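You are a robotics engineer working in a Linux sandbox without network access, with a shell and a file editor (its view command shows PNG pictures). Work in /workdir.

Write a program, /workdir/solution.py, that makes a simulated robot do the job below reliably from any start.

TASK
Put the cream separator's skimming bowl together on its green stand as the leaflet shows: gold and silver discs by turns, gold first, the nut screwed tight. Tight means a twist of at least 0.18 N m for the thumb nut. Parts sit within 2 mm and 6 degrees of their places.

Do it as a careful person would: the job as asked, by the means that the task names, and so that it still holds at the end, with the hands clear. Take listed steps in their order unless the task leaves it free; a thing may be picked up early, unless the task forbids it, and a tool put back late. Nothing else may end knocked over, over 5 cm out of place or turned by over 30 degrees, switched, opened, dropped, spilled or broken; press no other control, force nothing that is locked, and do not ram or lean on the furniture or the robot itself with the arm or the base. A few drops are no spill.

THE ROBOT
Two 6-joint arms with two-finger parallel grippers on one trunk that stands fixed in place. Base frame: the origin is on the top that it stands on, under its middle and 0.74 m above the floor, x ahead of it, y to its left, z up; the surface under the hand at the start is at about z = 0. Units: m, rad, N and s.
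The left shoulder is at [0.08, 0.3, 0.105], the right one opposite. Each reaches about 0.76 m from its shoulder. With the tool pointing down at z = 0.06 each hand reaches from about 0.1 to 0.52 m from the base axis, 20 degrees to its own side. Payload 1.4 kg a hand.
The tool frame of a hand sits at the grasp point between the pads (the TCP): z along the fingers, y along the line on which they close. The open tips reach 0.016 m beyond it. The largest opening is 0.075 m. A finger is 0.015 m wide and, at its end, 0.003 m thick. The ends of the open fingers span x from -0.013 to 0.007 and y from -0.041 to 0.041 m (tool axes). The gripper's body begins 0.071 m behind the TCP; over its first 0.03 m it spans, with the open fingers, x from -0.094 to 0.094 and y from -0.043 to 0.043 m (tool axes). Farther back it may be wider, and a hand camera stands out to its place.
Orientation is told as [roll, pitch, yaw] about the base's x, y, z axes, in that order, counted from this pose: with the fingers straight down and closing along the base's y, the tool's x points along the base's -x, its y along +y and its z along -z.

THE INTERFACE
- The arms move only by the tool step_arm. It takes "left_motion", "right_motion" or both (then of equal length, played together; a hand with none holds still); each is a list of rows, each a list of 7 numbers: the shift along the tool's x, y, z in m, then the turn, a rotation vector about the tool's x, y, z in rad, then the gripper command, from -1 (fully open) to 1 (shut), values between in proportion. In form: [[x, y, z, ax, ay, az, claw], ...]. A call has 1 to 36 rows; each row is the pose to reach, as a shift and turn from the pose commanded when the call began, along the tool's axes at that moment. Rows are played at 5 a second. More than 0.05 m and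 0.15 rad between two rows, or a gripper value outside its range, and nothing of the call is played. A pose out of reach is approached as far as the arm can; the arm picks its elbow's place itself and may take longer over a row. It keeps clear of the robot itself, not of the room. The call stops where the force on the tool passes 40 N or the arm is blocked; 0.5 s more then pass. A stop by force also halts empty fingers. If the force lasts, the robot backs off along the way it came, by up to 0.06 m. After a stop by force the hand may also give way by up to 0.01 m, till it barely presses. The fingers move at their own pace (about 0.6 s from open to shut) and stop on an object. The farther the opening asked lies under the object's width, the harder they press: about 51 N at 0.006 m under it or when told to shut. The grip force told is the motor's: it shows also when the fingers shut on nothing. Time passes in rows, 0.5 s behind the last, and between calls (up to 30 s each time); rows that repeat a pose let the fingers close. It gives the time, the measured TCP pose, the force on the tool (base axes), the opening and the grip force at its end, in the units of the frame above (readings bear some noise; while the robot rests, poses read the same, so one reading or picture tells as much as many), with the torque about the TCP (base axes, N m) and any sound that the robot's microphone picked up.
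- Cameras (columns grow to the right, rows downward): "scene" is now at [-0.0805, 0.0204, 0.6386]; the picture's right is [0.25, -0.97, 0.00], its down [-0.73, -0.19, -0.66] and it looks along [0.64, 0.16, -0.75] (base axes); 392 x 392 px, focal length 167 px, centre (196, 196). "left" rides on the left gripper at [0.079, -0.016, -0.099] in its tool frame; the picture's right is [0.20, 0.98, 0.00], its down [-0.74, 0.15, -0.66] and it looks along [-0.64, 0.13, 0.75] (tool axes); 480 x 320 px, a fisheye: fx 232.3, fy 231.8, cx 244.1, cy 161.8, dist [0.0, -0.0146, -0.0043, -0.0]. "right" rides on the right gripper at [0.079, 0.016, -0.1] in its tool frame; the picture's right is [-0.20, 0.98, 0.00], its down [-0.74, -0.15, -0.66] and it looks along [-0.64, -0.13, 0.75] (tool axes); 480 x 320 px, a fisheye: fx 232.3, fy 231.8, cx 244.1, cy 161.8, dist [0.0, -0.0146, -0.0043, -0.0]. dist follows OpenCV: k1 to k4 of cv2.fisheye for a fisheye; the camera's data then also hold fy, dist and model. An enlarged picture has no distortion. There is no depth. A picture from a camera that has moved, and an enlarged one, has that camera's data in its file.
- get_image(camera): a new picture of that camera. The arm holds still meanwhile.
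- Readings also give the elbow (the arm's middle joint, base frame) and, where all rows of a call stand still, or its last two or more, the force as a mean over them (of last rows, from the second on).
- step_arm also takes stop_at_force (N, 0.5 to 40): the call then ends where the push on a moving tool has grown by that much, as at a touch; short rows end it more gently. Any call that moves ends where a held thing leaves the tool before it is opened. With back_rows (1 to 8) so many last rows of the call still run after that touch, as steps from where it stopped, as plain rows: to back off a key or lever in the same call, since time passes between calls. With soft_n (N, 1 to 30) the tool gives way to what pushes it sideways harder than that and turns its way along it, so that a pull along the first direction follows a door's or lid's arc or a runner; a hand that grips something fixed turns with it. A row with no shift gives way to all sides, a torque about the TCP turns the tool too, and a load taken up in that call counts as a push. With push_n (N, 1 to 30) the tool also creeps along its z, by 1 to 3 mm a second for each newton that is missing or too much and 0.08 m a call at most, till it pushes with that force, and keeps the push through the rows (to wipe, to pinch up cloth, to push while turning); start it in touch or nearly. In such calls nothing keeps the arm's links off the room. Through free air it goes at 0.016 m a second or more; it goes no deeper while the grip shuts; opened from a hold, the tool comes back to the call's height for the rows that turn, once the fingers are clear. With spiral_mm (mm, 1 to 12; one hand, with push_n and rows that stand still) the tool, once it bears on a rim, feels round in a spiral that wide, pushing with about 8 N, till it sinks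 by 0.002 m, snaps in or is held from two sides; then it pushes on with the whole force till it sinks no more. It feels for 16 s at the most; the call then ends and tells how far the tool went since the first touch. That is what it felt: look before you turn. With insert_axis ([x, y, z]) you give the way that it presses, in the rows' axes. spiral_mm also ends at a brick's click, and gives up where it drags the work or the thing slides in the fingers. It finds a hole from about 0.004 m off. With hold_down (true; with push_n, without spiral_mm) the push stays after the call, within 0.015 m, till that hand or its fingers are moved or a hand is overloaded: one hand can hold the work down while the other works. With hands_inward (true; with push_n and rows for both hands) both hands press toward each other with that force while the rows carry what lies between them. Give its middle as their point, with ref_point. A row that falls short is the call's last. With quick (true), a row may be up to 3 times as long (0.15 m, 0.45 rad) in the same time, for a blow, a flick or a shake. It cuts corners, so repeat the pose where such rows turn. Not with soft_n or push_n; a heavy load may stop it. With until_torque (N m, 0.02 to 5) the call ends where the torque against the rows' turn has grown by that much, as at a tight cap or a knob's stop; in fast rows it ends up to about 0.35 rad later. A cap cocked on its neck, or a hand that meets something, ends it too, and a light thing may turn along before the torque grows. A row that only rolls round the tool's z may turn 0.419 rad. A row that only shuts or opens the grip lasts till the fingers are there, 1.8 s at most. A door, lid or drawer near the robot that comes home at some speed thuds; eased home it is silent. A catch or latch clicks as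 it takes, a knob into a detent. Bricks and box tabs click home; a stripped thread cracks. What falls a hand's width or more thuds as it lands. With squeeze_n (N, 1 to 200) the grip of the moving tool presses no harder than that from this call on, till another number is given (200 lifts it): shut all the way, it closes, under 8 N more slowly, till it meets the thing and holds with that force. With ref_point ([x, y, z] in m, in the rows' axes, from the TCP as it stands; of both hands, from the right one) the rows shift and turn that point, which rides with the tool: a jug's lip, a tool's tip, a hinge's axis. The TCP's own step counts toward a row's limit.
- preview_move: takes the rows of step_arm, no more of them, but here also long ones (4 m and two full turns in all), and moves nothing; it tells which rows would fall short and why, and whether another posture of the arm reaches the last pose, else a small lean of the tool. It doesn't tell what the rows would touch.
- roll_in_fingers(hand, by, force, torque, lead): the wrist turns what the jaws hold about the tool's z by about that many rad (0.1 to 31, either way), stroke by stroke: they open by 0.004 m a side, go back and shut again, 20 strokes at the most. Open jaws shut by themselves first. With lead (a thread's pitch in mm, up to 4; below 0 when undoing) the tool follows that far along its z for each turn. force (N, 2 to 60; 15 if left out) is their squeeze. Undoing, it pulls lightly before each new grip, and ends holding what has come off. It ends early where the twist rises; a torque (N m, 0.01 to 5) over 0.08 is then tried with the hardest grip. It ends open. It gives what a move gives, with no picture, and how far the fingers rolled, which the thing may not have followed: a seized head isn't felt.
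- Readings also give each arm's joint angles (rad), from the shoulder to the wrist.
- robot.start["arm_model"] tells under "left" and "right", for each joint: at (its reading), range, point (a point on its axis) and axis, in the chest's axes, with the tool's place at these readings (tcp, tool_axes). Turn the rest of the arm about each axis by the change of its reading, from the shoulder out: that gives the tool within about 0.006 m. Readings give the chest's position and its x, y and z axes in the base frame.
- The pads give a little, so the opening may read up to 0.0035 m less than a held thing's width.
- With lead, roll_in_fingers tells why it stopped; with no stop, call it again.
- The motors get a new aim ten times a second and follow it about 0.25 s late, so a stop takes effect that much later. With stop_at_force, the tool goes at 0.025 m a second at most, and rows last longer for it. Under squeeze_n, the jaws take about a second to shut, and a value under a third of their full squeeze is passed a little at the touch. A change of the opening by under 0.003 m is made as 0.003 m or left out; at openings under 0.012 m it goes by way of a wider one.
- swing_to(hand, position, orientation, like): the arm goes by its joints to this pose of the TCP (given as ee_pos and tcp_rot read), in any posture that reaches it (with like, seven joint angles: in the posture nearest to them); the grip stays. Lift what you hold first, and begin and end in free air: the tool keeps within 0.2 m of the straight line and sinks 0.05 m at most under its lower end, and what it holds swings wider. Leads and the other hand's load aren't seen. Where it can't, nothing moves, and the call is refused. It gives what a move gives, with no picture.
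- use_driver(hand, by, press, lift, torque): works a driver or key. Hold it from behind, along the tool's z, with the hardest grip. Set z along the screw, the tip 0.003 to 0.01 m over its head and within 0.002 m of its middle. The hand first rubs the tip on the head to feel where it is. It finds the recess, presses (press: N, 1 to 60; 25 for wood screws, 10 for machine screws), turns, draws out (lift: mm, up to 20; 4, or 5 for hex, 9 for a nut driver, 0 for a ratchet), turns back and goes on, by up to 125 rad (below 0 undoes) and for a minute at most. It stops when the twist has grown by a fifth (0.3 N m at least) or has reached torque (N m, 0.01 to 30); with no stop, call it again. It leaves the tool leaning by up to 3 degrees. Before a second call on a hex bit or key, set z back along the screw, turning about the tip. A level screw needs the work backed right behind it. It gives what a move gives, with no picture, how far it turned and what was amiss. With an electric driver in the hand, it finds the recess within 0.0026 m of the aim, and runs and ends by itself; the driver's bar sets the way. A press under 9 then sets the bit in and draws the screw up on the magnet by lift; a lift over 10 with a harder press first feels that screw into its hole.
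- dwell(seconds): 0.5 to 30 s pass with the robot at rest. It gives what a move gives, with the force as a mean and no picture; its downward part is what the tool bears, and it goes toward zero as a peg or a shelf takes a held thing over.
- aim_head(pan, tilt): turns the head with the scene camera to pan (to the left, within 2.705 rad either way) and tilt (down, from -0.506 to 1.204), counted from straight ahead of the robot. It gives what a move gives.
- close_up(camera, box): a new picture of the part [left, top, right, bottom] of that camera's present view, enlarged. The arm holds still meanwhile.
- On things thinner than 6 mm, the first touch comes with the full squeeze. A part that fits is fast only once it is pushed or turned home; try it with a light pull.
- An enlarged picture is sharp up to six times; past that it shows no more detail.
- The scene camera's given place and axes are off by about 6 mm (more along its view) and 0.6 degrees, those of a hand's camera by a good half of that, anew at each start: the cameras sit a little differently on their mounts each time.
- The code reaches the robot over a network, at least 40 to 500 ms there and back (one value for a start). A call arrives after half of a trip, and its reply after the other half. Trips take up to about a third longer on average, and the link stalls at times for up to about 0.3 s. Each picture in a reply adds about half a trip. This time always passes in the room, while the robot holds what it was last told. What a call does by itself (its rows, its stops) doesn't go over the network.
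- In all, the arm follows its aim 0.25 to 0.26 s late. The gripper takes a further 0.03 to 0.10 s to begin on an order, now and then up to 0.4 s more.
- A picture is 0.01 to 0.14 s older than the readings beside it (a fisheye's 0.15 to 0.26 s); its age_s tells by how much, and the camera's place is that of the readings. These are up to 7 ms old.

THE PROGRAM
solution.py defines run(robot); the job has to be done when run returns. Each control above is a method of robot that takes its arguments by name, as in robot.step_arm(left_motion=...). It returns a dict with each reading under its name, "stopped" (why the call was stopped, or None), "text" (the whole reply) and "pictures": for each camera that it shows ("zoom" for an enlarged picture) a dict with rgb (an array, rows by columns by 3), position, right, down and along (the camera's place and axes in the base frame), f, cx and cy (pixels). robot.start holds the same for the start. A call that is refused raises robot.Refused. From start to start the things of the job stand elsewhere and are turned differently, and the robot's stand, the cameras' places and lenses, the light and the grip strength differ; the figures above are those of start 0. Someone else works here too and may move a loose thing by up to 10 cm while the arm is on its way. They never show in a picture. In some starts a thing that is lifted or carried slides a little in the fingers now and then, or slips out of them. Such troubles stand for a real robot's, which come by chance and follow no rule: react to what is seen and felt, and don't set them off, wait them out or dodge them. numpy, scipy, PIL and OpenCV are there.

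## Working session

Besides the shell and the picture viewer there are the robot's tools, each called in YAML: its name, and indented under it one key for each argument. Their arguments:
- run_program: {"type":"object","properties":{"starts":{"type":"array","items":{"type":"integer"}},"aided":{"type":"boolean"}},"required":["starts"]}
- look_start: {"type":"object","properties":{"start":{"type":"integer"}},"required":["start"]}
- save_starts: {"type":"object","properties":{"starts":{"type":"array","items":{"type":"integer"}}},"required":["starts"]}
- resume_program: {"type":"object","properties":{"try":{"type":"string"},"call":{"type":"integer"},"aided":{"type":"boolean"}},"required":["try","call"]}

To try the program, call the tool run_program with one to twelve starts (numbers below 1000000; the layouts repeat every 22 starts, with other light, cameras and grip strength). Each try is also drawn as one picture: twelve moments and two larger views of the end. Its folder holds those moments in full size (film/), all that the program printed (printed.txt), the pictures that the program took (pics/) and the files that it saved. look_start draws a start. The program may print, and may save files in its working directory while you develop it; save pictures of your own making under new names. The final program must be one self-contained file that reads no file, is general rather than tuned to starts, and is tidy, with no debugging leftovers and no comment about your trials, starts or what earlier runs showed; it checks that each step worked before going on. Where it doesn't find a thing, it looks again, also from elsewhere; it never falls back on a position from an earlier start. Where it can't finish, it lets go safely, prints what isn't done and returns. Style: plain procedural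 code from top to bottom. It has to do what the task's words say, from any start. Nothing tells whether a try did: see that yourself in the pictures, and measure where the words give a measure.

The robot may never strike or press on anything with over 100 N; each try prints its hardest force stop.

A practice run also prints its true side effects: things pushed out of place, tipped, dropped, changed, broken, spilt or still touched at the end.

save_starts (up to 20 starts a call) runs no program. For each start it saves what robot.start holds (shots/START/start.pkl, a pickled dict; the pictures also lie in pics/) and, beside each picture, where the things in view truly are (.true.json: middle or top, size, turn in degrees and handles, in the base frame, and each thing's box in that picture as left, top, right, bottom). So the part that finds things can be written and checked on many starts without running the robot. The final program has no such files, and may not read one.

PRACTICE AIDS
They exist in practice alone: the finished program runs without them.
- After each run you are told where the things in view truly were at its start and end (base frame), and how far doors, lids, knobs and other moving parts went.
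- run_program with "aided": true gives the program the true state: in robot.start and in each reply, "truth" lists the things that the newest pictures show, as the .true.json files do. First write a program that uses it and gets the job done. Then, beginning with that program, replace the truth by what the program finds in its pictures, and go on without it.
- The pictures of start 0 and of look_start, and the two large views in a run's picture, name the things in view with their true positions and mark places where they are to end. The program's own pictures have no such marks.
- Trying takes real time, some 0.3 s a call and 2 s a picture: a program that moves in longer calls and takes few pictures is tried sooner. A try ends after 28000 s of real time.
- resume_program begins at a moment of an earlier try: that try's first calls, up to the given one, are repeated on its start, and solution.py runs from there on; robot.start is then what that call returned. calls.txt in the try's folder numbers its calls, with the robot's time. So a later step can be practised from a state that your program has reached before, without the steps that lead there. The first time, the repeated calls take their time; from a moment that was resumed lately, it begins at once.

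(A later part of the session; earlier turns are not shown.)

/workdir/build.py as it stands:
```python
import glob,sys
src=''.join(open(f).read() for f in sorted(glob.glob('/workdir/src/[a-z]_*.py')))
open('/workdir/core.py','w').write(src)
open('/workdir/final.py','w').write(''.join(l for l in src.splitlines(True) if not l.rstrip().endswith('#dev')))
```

```bash
cd /workdir; python build.py; wc -l final.py; grep -n "trace\|keep(\|robot.nut\|#dev\|truth" final.py | head
```

```text
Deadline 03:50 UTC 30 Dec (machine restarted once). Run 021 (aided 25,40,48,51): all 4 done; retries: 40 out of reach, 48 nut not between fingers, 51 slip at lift
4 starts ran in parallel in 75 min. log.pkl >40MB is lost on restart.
1313 final.py
```

```bash
cd /workdir && sed -n 1,420p final.py
```

```text
"""Puts the cream separator's skimming bowl together on its stand.

Every part is a body of revolution. Its profile is laid on the edges in the pictures: in the head's to learn what
lies where, in a hand's to bring the fingers to a part and the part onto the spindle.
"""
import itertools

import cv2
import numpy as np
from scipy.optimize import least_squares
from scipy.spatial import ConvexHull
from scipy.spatial.transform import Rotation

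UP = np.array([0.0, 0.0, 1.0])

# The leaflet's steps: the kind of part, a disc's metal, and the height of the part's seat over the table.
DISC_SEATS = 0.044 + 0.00345 * np.arange(9)
STEPS = [("ring", None, 0.036), ("distributor", None, 0.041),
         *[("disc", metal, seat) for metal, seat in zip(("gold", "silver") * 4, DISC_SEATS)],
         ("divider", None, DISC_SEATS[8]), ("hood", None, 0.041), ("nut", None, 0.108)]

# Profiles from the foot upward: radius and height in mm, and how clearly that circle shows as an edge.
PROFILES = {
    "disc": [(0, 0, 0), (27, 0, 1), (27, 2, 1), (15, 14, .5), (13.5, 14, .5), (13.5, 15.6, .7), (11, 15.6, 1),
             (11, 5, 0), (0, 5, 0)],
    "divider": [(0, 0, 0), (27, 0, 1), (27, 2, 1), (15, 14, .5), (13.5, 14, .5), (13.5, 30, 1), (11, 30, 1),
                (11, 5, 0), (0, 5, 0)],
    "distributor": [(0, 0, 0), (24.5, 0, .5), (24.5, 1.5, 1), (13.2, 13.2, .7), (13.2, 14.8, .7), (10.5, 14.8, .7),
                    (10.5, 53.9, 1), (8.4, 57.9, 1), (6.4, 57.9, 1), (6.4, 5, 0), (0, 5, 0)],
    "hood": [(0, 0, 0), (31.5, 0, 1), (31.5, 38, 1), (17.5, 52, 1), (17.5, 66, 1), (16.5, 67, 1), (6.5, 67, 1),
             (6.5, 40, 0), (0, 40, 0)],
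    "nut": [(0, 0, 0), (13.2, 0, .3), (14.7, 1.5, .5), (14.7, 12.4, .5), (13.2, 14, 1), (6.15, 14, 1), (6.15, 1, 0),
            (0, 1, 0)],
    "ring": [(28.1, 0, 1), (31.2, 0, 1), (32, .8, 1), (32, 4.2, 1), (31.2, 5, .5), (28.1, 5, .5), (27.3, 4.2, 1),
             (27.3, .8, 1), (28.1, 0, 0)],
    "peg": [(0, 0, 0), (13, 0, 1), (13, 22, 1), (9.8, 22, .5), (9.8, 26, .3), (6.5, 30, 1), (0, 30, 0)],
    "stand": [(0, 31, 0), (36, 31, 1), (36, 44, 1), (33.2, 44, 1), (32.4, 36, .5), (26.4, 36, .5), (24.5, 41, 1),
              (5.95, 41, 1), (5.95, 107, .3), (5.95, 118.2, 0), (4.9, 121, 1), (0, 121, 0)],
}
SPINDLE_TOP = 0.121
THREAD_TOP = 0.118
THREAD_PITCH = 0.00175
BOARD_TOP = 0.008

# The arms: which side each stands on, the wrist in the tool's frame, and the joints' ranges.
SIDE = {"left": 1, "right": -1}
WRIST = np.array([-0.044, 0, -0.1663])
LOWEST = np.array([-2.5, -1.536, 0.4, -1.536, -1.536, -2.059])
HIGHEST = np.array([2.5, 2.059, 3.054, 1.536, 1.536, 2.059])
FINGERS_DOWN = np.diag([-1.0, 1.0, -1.0])
WIDEST = 0.075
TRAVEL_HEIGHT = 0.16

# The wrist's joints follow later than the others and are led by this part of a row. A fine move ends by turning the
# joints through their play, always the same way: by a short drop, and by these angles, which leave the tips in place.
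WRIST_LEAD = np.array([0, 0, 0, 0.45, 0.45, 0.45])
PLAY = np.array([0.012, 0, 0, 0, 0.035, 0.035])

# How far the joints come to rest short of their aim: as a rule, and at the most under a load.
USUAL_LAG = np.array([0.001, 0, 0, -0.009, 0.007, 0.007])
MOST_LAG = np.array([0.025, 0.025, 0.03, 0.07, 0.03, 0.025])

# A finger in the tool's frame (mm): the outline of its tip as x, thickness, z, and its sections as z, x from, x to,
# thickness. The corner is the point of the tip that is lowest when the tool leans outward.
FINGERTIP = np.array([(-19.46, 0, 0), (-5.95, 0, 15.28), (-4.79, 0, 16), (5, 0, 16), (6.07, 1.87, 15.67),
                      (5.9, 2.82, 14.99), (5.7, 7.37, -10)])
FINGER = np.array([(16, -5, 6, 2.8), (8, -13, 6, 4.2), (0, -19.5, 6, 5.6), (-10, -28, 6, 8), (-20, -37, 6, 12),
                   (-30, -46, 6, 16), (-44, -58, 6, 22), (-58, -70, 6, 27)])
CORNER = np.array([0.0055, 0.0, 0.016])


class Trouble(Exception):
    """A step has not gone as it should; the text tells how."""


def require(condition, otherwise):
    if not condition:
        raise Trouble(otherwise)


# ---------------------------------------------------------------- geometry

def unit(v):
    return v / np.linalg.norm(v, axis=-1, keepdims=True)


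def turn(rotvec):
    return Rotation.from_rotvec(rotvec).as_matrix()


def turn_about(index, angle):
    """A turn about the x, y or z axis."""
    axes = np.eye(3)
    i, j = (index + 1) % 3, (index + 2) % 3
    axes[i, i] = axes[j, j] = np.cos(angle)
    axes[j, i], axes[i, j] = np.sin(angle), -np.sin(angle)
    return axes


def frame_about(axis, toward):
    """Axes whose z is axis and whose x points as nearly as possible along toward."""
    y = unit(np.cross(axis, toward))
    return np.column_stack([np.cross(y, axis), y, axis])


def make_pose(place, axes):
    pose = np.eye(4)
    pose[:3, :3], pose[:3, 3] = axes, place
    return pose


def shifted(pose, shift):
    return make_pose(pose[:3, 3] + shift, pose[:3, :3])


def step_between(start, end):
    """The shift and the turn from one pose to another, along the first one's axes."""
    step = np.linalg.inv(start) @ end
    return np.r_[step[:3, 3], Rotation.from_matrix(step[:3, :3]).as_rotvec()]


def carried(pose, points):
    return points @ pose[:3, :3].T + pose[:3, 3]


def make_body(kind, foot, axis=UP):
    return {"kind": kind, "shape": PROFILES[kind], "foot": np.array(foot, float), "axis": axis}


def moved(pose, body):
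    return dict(body, foot=carried(pose, body["foot"]), axis=pose[:3, :3] @ body["axis"])


def tilt_of(body):
    return np.arccos(min(1.0, body["axis"][2]))


def surface_points(body, count=12):
    """Points on the circles of the body's profile."""
    angles = np.arange(count) * 2 * np.pi / count
    points = [(r * np.cos(a), r * np.sin(a), z) for r, z, weight in body["shape"] if weight > 0 for a in angles]
    return np.array(points) * 1e-3 @ frame_about(body["axis"], [1, 0.01, 0]).T + body["foot"]


# ---------------------------------------------------------------- the arms

def joints_for(hand, pose):
    """The six joint angles that put the tool at this pose; not numbers where it is too far away."""
    wrist = carried(pose, WRIST) - [0.06, 0.3 * SIDE[hand], 0.105]
    base = np.arctan2(wrist[1], wrist[0])
    axes = turn_about(2, -base) @ pose[:3, :3]
    pitch = np.arctan2(axes[0, 2], axes[2, 2]) % (2 * np.pi)
    far, high = np.hypot(wrist[0], wrist[1]) - 0.074 * np.sin(pitch) - 0.02, wrist[2] - 0.074 * np.cos(pitch)
    cos = (far ** 2 + high ** 2 - 0.264 ** 2 - 0.2522 ** 2) / (2 * 0.264 * 0.2522)
    bend = np.arccos(cos) if abs(cos) <= 1 else np.nan
    shoulder = np.arctan2(far, high) - np.arctan2(0.2522 * np.sin(bend), 0.264 + 0.2522 * cos)
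    return np.array([base, shoulder, bend + 0.24, pitch - shoulder - bend - 0.24, -np.arcsin(axes[1, 2]),
                     np.arctan2(axes[1, 0], axes[1, 1])])


def pose_at(hand, joints):
    base, shoulder, elbow, wrist, side, roll = joints
    angles = np.array([shoulder, shoulder + elbow - 0.24, shoulder + elbow + wrist])
    far, high = 0.02 + np.sin(angles) @ [0.264, 0.2522, 0.074], np.cos(angles) @ [0.264, 0.2522, 0.074]
    axes = turn_about(2, base) @ turn_about(1, angles[2]) @ turn_about(0, side) @ turn_about(2, roll)
    return make_pose([0.06 + far * np.cos(base), 0.3 * SIDE[hand] + far * np.sin(base), 0.105 + high] - axes @ WRIST, axes)


def tool_axes(yaw, lean):
    """The fingers leaning away from the camera's side, and closing along a level line."""
    return turn_about(2, yaw) @ turn_about(1, -lean) @ FINGERS_DOWN


def outward_yaw(arm, place):
    return np.arctan2(place[1] - 0.3 * SIDE[arm["hand"]], place[0] - 0.06)


def motor_joints(arm, pose):
    return joints_for(arm["hand"], pose) - arm["offsets"]


def tool_pose(arm):
    """Where the tool is: the motors' reading, corrected by what the hand's camera has shown of their error."""
    return pose_at(arm["hand"], arm["joints"] + arm["offsets"])


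def joint_room(arm, pose):
    """How far the joints stay from their ends, and the camera from the arms' bases; below zero out of reach."""
    joints, camera = motor_joints(arm, pose), carried(pose, arm["mount"][:3, 3])
    apart = np.linalg.norm([camera[0] - 0.06, abs(camera[1]) - 0.3, max(0.0, camera[2] - 0.13)])
    return min(np.nan_to_num(np.minimum(joints - LOWEST, HIGHEST - joints), nan=-1.0).min(), 5 * (apart - 0.11))


def read_pose(reply, hand):
    return make_pose(reply[hand + "_ee_pos"], Rotation.from_euler("xyz", reply[hand + "_tcp_rot"]).as_matrix() @ FINGERS_DOWN)


def camera_pose(picture):
    return make_pose(picture["position"], np.column_stack([picture["right"], picture["down"], picture["along"]]))


def make_arm(robot, hand):
    pose, picture = read_pose(robot.start, hand), robot.start["pictures"][hand]
    mount = np.linalg.inv(pose) @ camera_pose(picture)
    return {"hand": hand, "joints": joints_for(hand, pose), "aim": pose, "offsets": np.zeros(6), "sightings": [],
            "given_mount": mount, "mount": mount, "lens": (picture["f"], np.array([picture["cx"], picture["cy"]])),
            "lag": USUAL_LAG, "settled": False, "stand": None, "held": None,
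            "opening": WIDEST, "width": robot.start[hand + "_gripper_width"], "force": 0.0, "torque": 0.0}


def small_steps(hand, path, stride):
    """The path through these joint angles, cut into steps that the tool can take in one row."""
    steps = [path[0]]
    for start, end in zip(path, path[1:]):
        for count in range(1, 100):
            leg = np.linspace(start, end, count + 1)
            sizes = np.array([step_between(pose_at(hand, a), pose_at(hand, b)) for a, b in zip(leg, leg[1:])])
            if np.linalg.norm(sizes[:, :3], axis=1).max() < stride and np.linalg.norm(sizes[:, 3:], axis=1).max() < 3 * stride:
                break
        steps += list(leg[1:])
    return np.array(steps)


def play_rows(robot, arm, path, **options):
    """Aims the motors at these joint angles, one after the other; tells whether a stop on torque ended that."""
    hand, arm["settled"] = arm["hand"], False
    for first in range(0, len(path), 36):
        poses = [pose_at(hand, joints) for joints in path[first:first + 36]]
        rows = [[*step_between(arm["aim"], pose), 1 - 2 * arm["opening"] / WIDEST] for pose in poses]
        try:
            reply = robot.step_arm(**{hand + "_motion": rows}, **options)
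        except robot.Refused as refusal:
            raise Trouble(str(refusal)) from refusal
        arm["aim"], arm["joints"] = poses[-1], joints_for(hand, read_pose(reply, hand))
        arm["width"], arm["force"] = reply[hand + "_gripper_width"], reply[hand + "_gripper_force"]
        arm["torque"] = reply[hand + "_wrist_torque"][2]
        if reply["stopped"] or "out of reach" in reply["text"]:
            arm["aim"] = read_pose(reply, hand)
            require("torque grew" in str(reply["stopped"]), reply["stopped"] or "a pose was out of reach")
            return True
    return False


def move_joints(robot, arm, goals, stride=0.04, **options):
    require(np.isfinite(goals).all(), "a pose was out of reach")
    path = small_steps(arm["hand"], [joints_for(arm["hand"], arm["aim"])] + [goal + arm["lag"] for goal in goals], stride)
    path = np.vstack([path, path[-1], path[-1]])
    path[1:-1] += WRIST_LEAD * (path[2:] - path[:-2]) / 2
    return play_rows(robot, arm, small_steps(arm["hand"], path[:-1], 0.147 if "quick" in options else 0.049)[1:], **options)


def move(robot, arm, poses, stride=0.04, **options):
    return move_joints(robot, arm, [motor_joints(arm, pose) for pose in poses], stride, **options)


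def settle_at(robot, arm, goal, through=()):
    """Comes to rest at the goal, with every joint at the same end of its play as always."""
    above = motor_joints(arm, shifted(goal, 0.007 * UP)) - PLAY
    move_joints(robot, arm, [motor_joints(arm, pose) for pose in through] + [above, above] + [motor_joints(arm, goal)] * 2)
    arm["settled"] = True


def set_fingers(robot, arm, opening, **options):
    arm["opening"] = opening
    play_rows(robot, arm, [joints_for(arm["hand"], arm["aim"])], **options)


def upright_line(start, end, step):
    """Poses that go straight up or down to the end from the start's height."""
    count = int(abs(end[2, 3] - start[2, 3]) / step) + 1
    return [shifted(end, UP * (start[2, 3] - end[2, 3]) * (1 - (k + 1) / count)) for k in range(count)]


def raised(arm, pose, height=TRAVEL_HEIGHT):
    """The pose lifted to this height, leaning outward as far as it takes to reach it."""
    across = unit(np.cross(pose[:3, 3] - [0.06, 0.3 * SIDE[arm["hand"]], 0], UP))
    poses = [make_pose([*pose[:2, 3], max(height, pose[2, 3])], turn(across * lean) @ pose[:3, :3]) for lean in np.arange(0, 1, 0.03)]
    return max(poses, key=lambda high: min(joint_room(arm, high), joint_room(arm, shifted(high, 0.008 * UP)), 0.04))


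def travel(robot, arm, goal, height=TRAVEL_HEIGHT):
    """Goes to the goal over the top of everything on the table."""
    here, arm["lag"] = tool_pose(arm), USUAL_LAG
    poses = [raised(arm, here, height)] if here[2, 3] < height - 0.01 else []
    poses += [raised(arm, goal, height)] if goal[2, 3] < height - 0.01 else []
    settle_at(robot, arm, goal, poses)


def rise(robot, arm, by):
    here = tool_pose(arm)
    move(robot, arm, [raised(arm, here, pose[2, 3]) for pose in upright_line(here, shifted(here, UP * by), 0.014)])


def park(robot, arm):
    """Takes the arm aside, out of the head's view and of the other arm's way."""
    rest = make_pose([0.24, 0.5 * SIDE[arm["hand"]], 0.2], tool_axes(0.85 * SIDE[arm["hand"]], 0.2))
    if np.linalg.norm(tool_pose(arm)[:3, 3] - rest[:3, 3]) > 0.04:
        travel(robot, arm, raised(arm, rest))


# ---------------------------------------------------------------- laying a profile on a picture

BORDER = 80


def hidden_by(body, points, eye):
    """Which points the body hides from the eye."""
    axes = frame_about(body["axis"], eye - body["foot"])
    p = (points - body["foot"]) @ axes * 1e3
    d = unit((eye - points) @ axes)
    shape = np.array(body["shape"])
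    (r0, z0), (r1, z1) = shape[:-1, :2].T, shape[1:, :2].T
    nr, nz = z1 - z0, r0 - r1
    k = nr * r0 + nz * z0 - nz * p[:, 2:]
    m = nz * d[:, 2:]
    a = nr ** 2 * (d[:, :1] ** 2 + d[:, 1:2] ** 2) - m * m
    b = nr ** 2 * (p[:, :1] * d[:, :1] + p[:, 1:2] * d[:, 1:2]) + k * m
    c = nr ** 2 * (p[:, :1] ** 2 + p[:, 1:2] ** 2) - k * k
    square = np.where(nr == 0, 0.0, b * b - a * c)
    hidden = np.zeros(len(points), bool)
    for sign in (-1, 1):
        t = (-b + sign * np.sqrt(np.abs(square))) / (a + 1e-12)
        r = np.hypot(p[:, :1] + t * d[:, :1], p[:, 1:2] + t * d[:, 1:2])
        along = ((r - r0) * (r1 - r0) + (p[:, 2:] + t * d[:, 2:] - z0) * nr) / (nr ** 2 + nz ** 2)
        hidden |= ((square >= 0) & (t > 0.4) & (along >= 0) & (along <= 1) & ((k - m * t) * nr >= 0)).any(axis=1)
    return hidden


def outline(body, eye, spacing=2.0):
    """The body's visible edges: points, their directions, weights and places in the profile."""
    axes = frame_about(body["axis"], eye - body["foot"])
    far, _, high = (eye - body["foot"]) @ axes * 1e3
    shape = np.array(body["shape"], float)
    rows = []
    for i, (r, z, weight) in enumerate(shape):
        if weight > 0:
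            n = max(12, int(2 * np.pi * r / spacing))
            a = (np.arange(n) + 0.5) * 2 * np.pi / n
            rows.append(np.column_stack([r * np.cos(a), r * np.sin(a), 0 * a + z, -np.sin(a), np.cos(a), 0 * a, 0 * a + weight, 0 * a + i]))
    for i, ((r0, z0, _), (r1, z1, _)) in enumerate(zip(shape, shape[1:])):
        if not z1 > z0:
            continue
        n = int(np.hypot(r1 - r0, z1 - z0) / spacing)
        cos = (r0 - (r0 - r1) * (high - z0) / (z1 - z0)) / max(far, 1e-6)
        if abs(cos) < 1 and n > 0:
            s = (np.arange(n) + 0.5) / n
            r = r0 + s * (r1 - r0) + 0.01
            for sin in (np.sqrt(1 - cos * cos), -np.sqrt(1 - cos * cos)):
                way = unit(np.array([(r1 - r0) * cos, (r1 - r0) * sin, z1 - z0]))
                rows.append(np.column_stack([r * cos, r * sin, z0 + s * (z1 - z0), np.tile(way, (n, 1)), 0 * s + 1, i + s]))
    rows = np.vstack(rows)
    points = rows[:, :3] @ axes.T * 1e-3 + body["foot"]
    seen = ~hidden_by(body, points, eye)
    return points[seen], rows[seen, 3:6] @ axes.T, rows[seen, 6], rows[seen, 7]


def make_view(pic, camera):
    """A close-up with its camera's place, made ready for edge searches."""
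    tone = np.sqrt(pic["rgb"].astype(np.float32) / 255 + 0.01)
    return {"rgb": pic["rgb"], "tone": cv2.GaussianBlur(tone, (0, 0), 0.7), "f": pic["f"],
            "centre": np.array([pic["cx"], pic["cy"]]) - 0.5, "eye": camera[:3, 3], "axes": camera[:3, :3],
            "free": np.ones(tone.shape[:2], bool)}


def project(view, points):
    v = (points - view["eye"]) @ view["axes"]
    return v[..., :2] / np.maximum(v[..., 2:], 1e-3) * view["f"] + view["centre"]


def edges_in_view(view, body, others=(), spacing=2.0):
    points, ways, weights, places = outline(body, view["eye"], spacing)
    pixels = project(view, points)
    keep = ((pixels > 3) & (pixels < np.array(view["free"].shape[::-1]) - 4)).all(axis=1)
    keep[keep] = view["free"][pixels[keep, 1].astype(int), pixels[keep, 0].astype(int)]
    for other in others:
        keep &= ~hidden_by(other, points, view["eye"])
    points, pixels = points[keep], pixels[keep]
    tangents = unit(project(view, points + 1e-4 * ways[keep]) - pixels)
    return points, pixels, tangents[:, ::-1] * [1, -1], weights[keep], places[keep]


def edge_peaks(view, pixels, normals, reach):
    """Offsets and strengths of the picture's edges along each normal."""
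    steps = np.arange(-reach - 2, reach + 3, dtype=np.float32)
    line = pixels[:, None] + steps[:, None] * normals[:, None]
    side = normals[:, None, ::-1] * [1, -1]
    tone = sum(cv2.remap(view["tone"], (line + s * side).astype(np.float32), None, cv2.INTER_LINEAR, borderMode=cv2.BORDER_REPLICATE)
               for s in (-2, 0, 2)) / 3
    slope = np.linalg.norm(tone[:, 2:] - tone[:, :-2], axis=2)
    before, here, after = slope[:, :-2], slope[:, 1:-1], slope[:, 2:]
    peak = (here > before) & (here >= after)
    offsets = steps[2:-2] + np.where(peak, 0.5 * (before - after) / np.minimum(before - 2 * here + after, -1e-9), 0)
    return offsets, peak * here ** 2 / (here ** 2 + 0.04 ** 2)


def pixel_slopes(view, points, normals):
    """How far each edge moves along its normal (pixels) for each metre that its point moves."""
    v = (points - view["eye"]) @ view["axes"]
    g = np.column_stack([normals, -(normals * v[:, :2]).sum(axis=1) / v[:, 2]]) * view["f"] / v[:, 2:]
    return g @ view["axes"].T


def fit_body(view, body, others=(), blur=6.0, shift=0.02, tilt=0.15, spacing=2.0):
    """The pose near the given one that lays the body's edges on the picture's, with a score from 0 to 1."""
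    first, body = body, dict(body, score=0.0)
    prior = np.diag([shift ** -2] * 3 + [tilt ** -2] * 3)
    for sigma in (blur, blur / 2.5, 1.2):
        points, pixels, normals, weights, _ = edges_in_view(view, body, others, spacing)
        if len(points) < 20:
            return body
        offsets, strengths = edge_peaks(view, pixels, normals, int(2.5 * sigma) + 2)
        g = pixel_slopes(view, points, normals)
        slopes = np.hstack([g, np.cross(points - body["foot"], g)])
        gone = np.r_[body["foot"] - first["foot"], np.cross(first["axis"], body["axis"])]
        step = np.zeros(6)
        for s in sigma * np.array([1, 1, 0.85, 0.7, 0.6, 0.6]):
            match = strengths * np.exp(-0.5 * ((offsets - (slopes @ step)[:, None]) / s) ** 2)
            share = match * (weights / (match.sum(axis=1) + 0.15))[:, None] / (8 * s * s)
            info = slopes.T @ (slopes * share.sum(axis=1)[:, None]) + prior
            step = np.linalg.solve(info, slopes.T @ (share * offsets).sum(axis=1) - prior @ gone)
```

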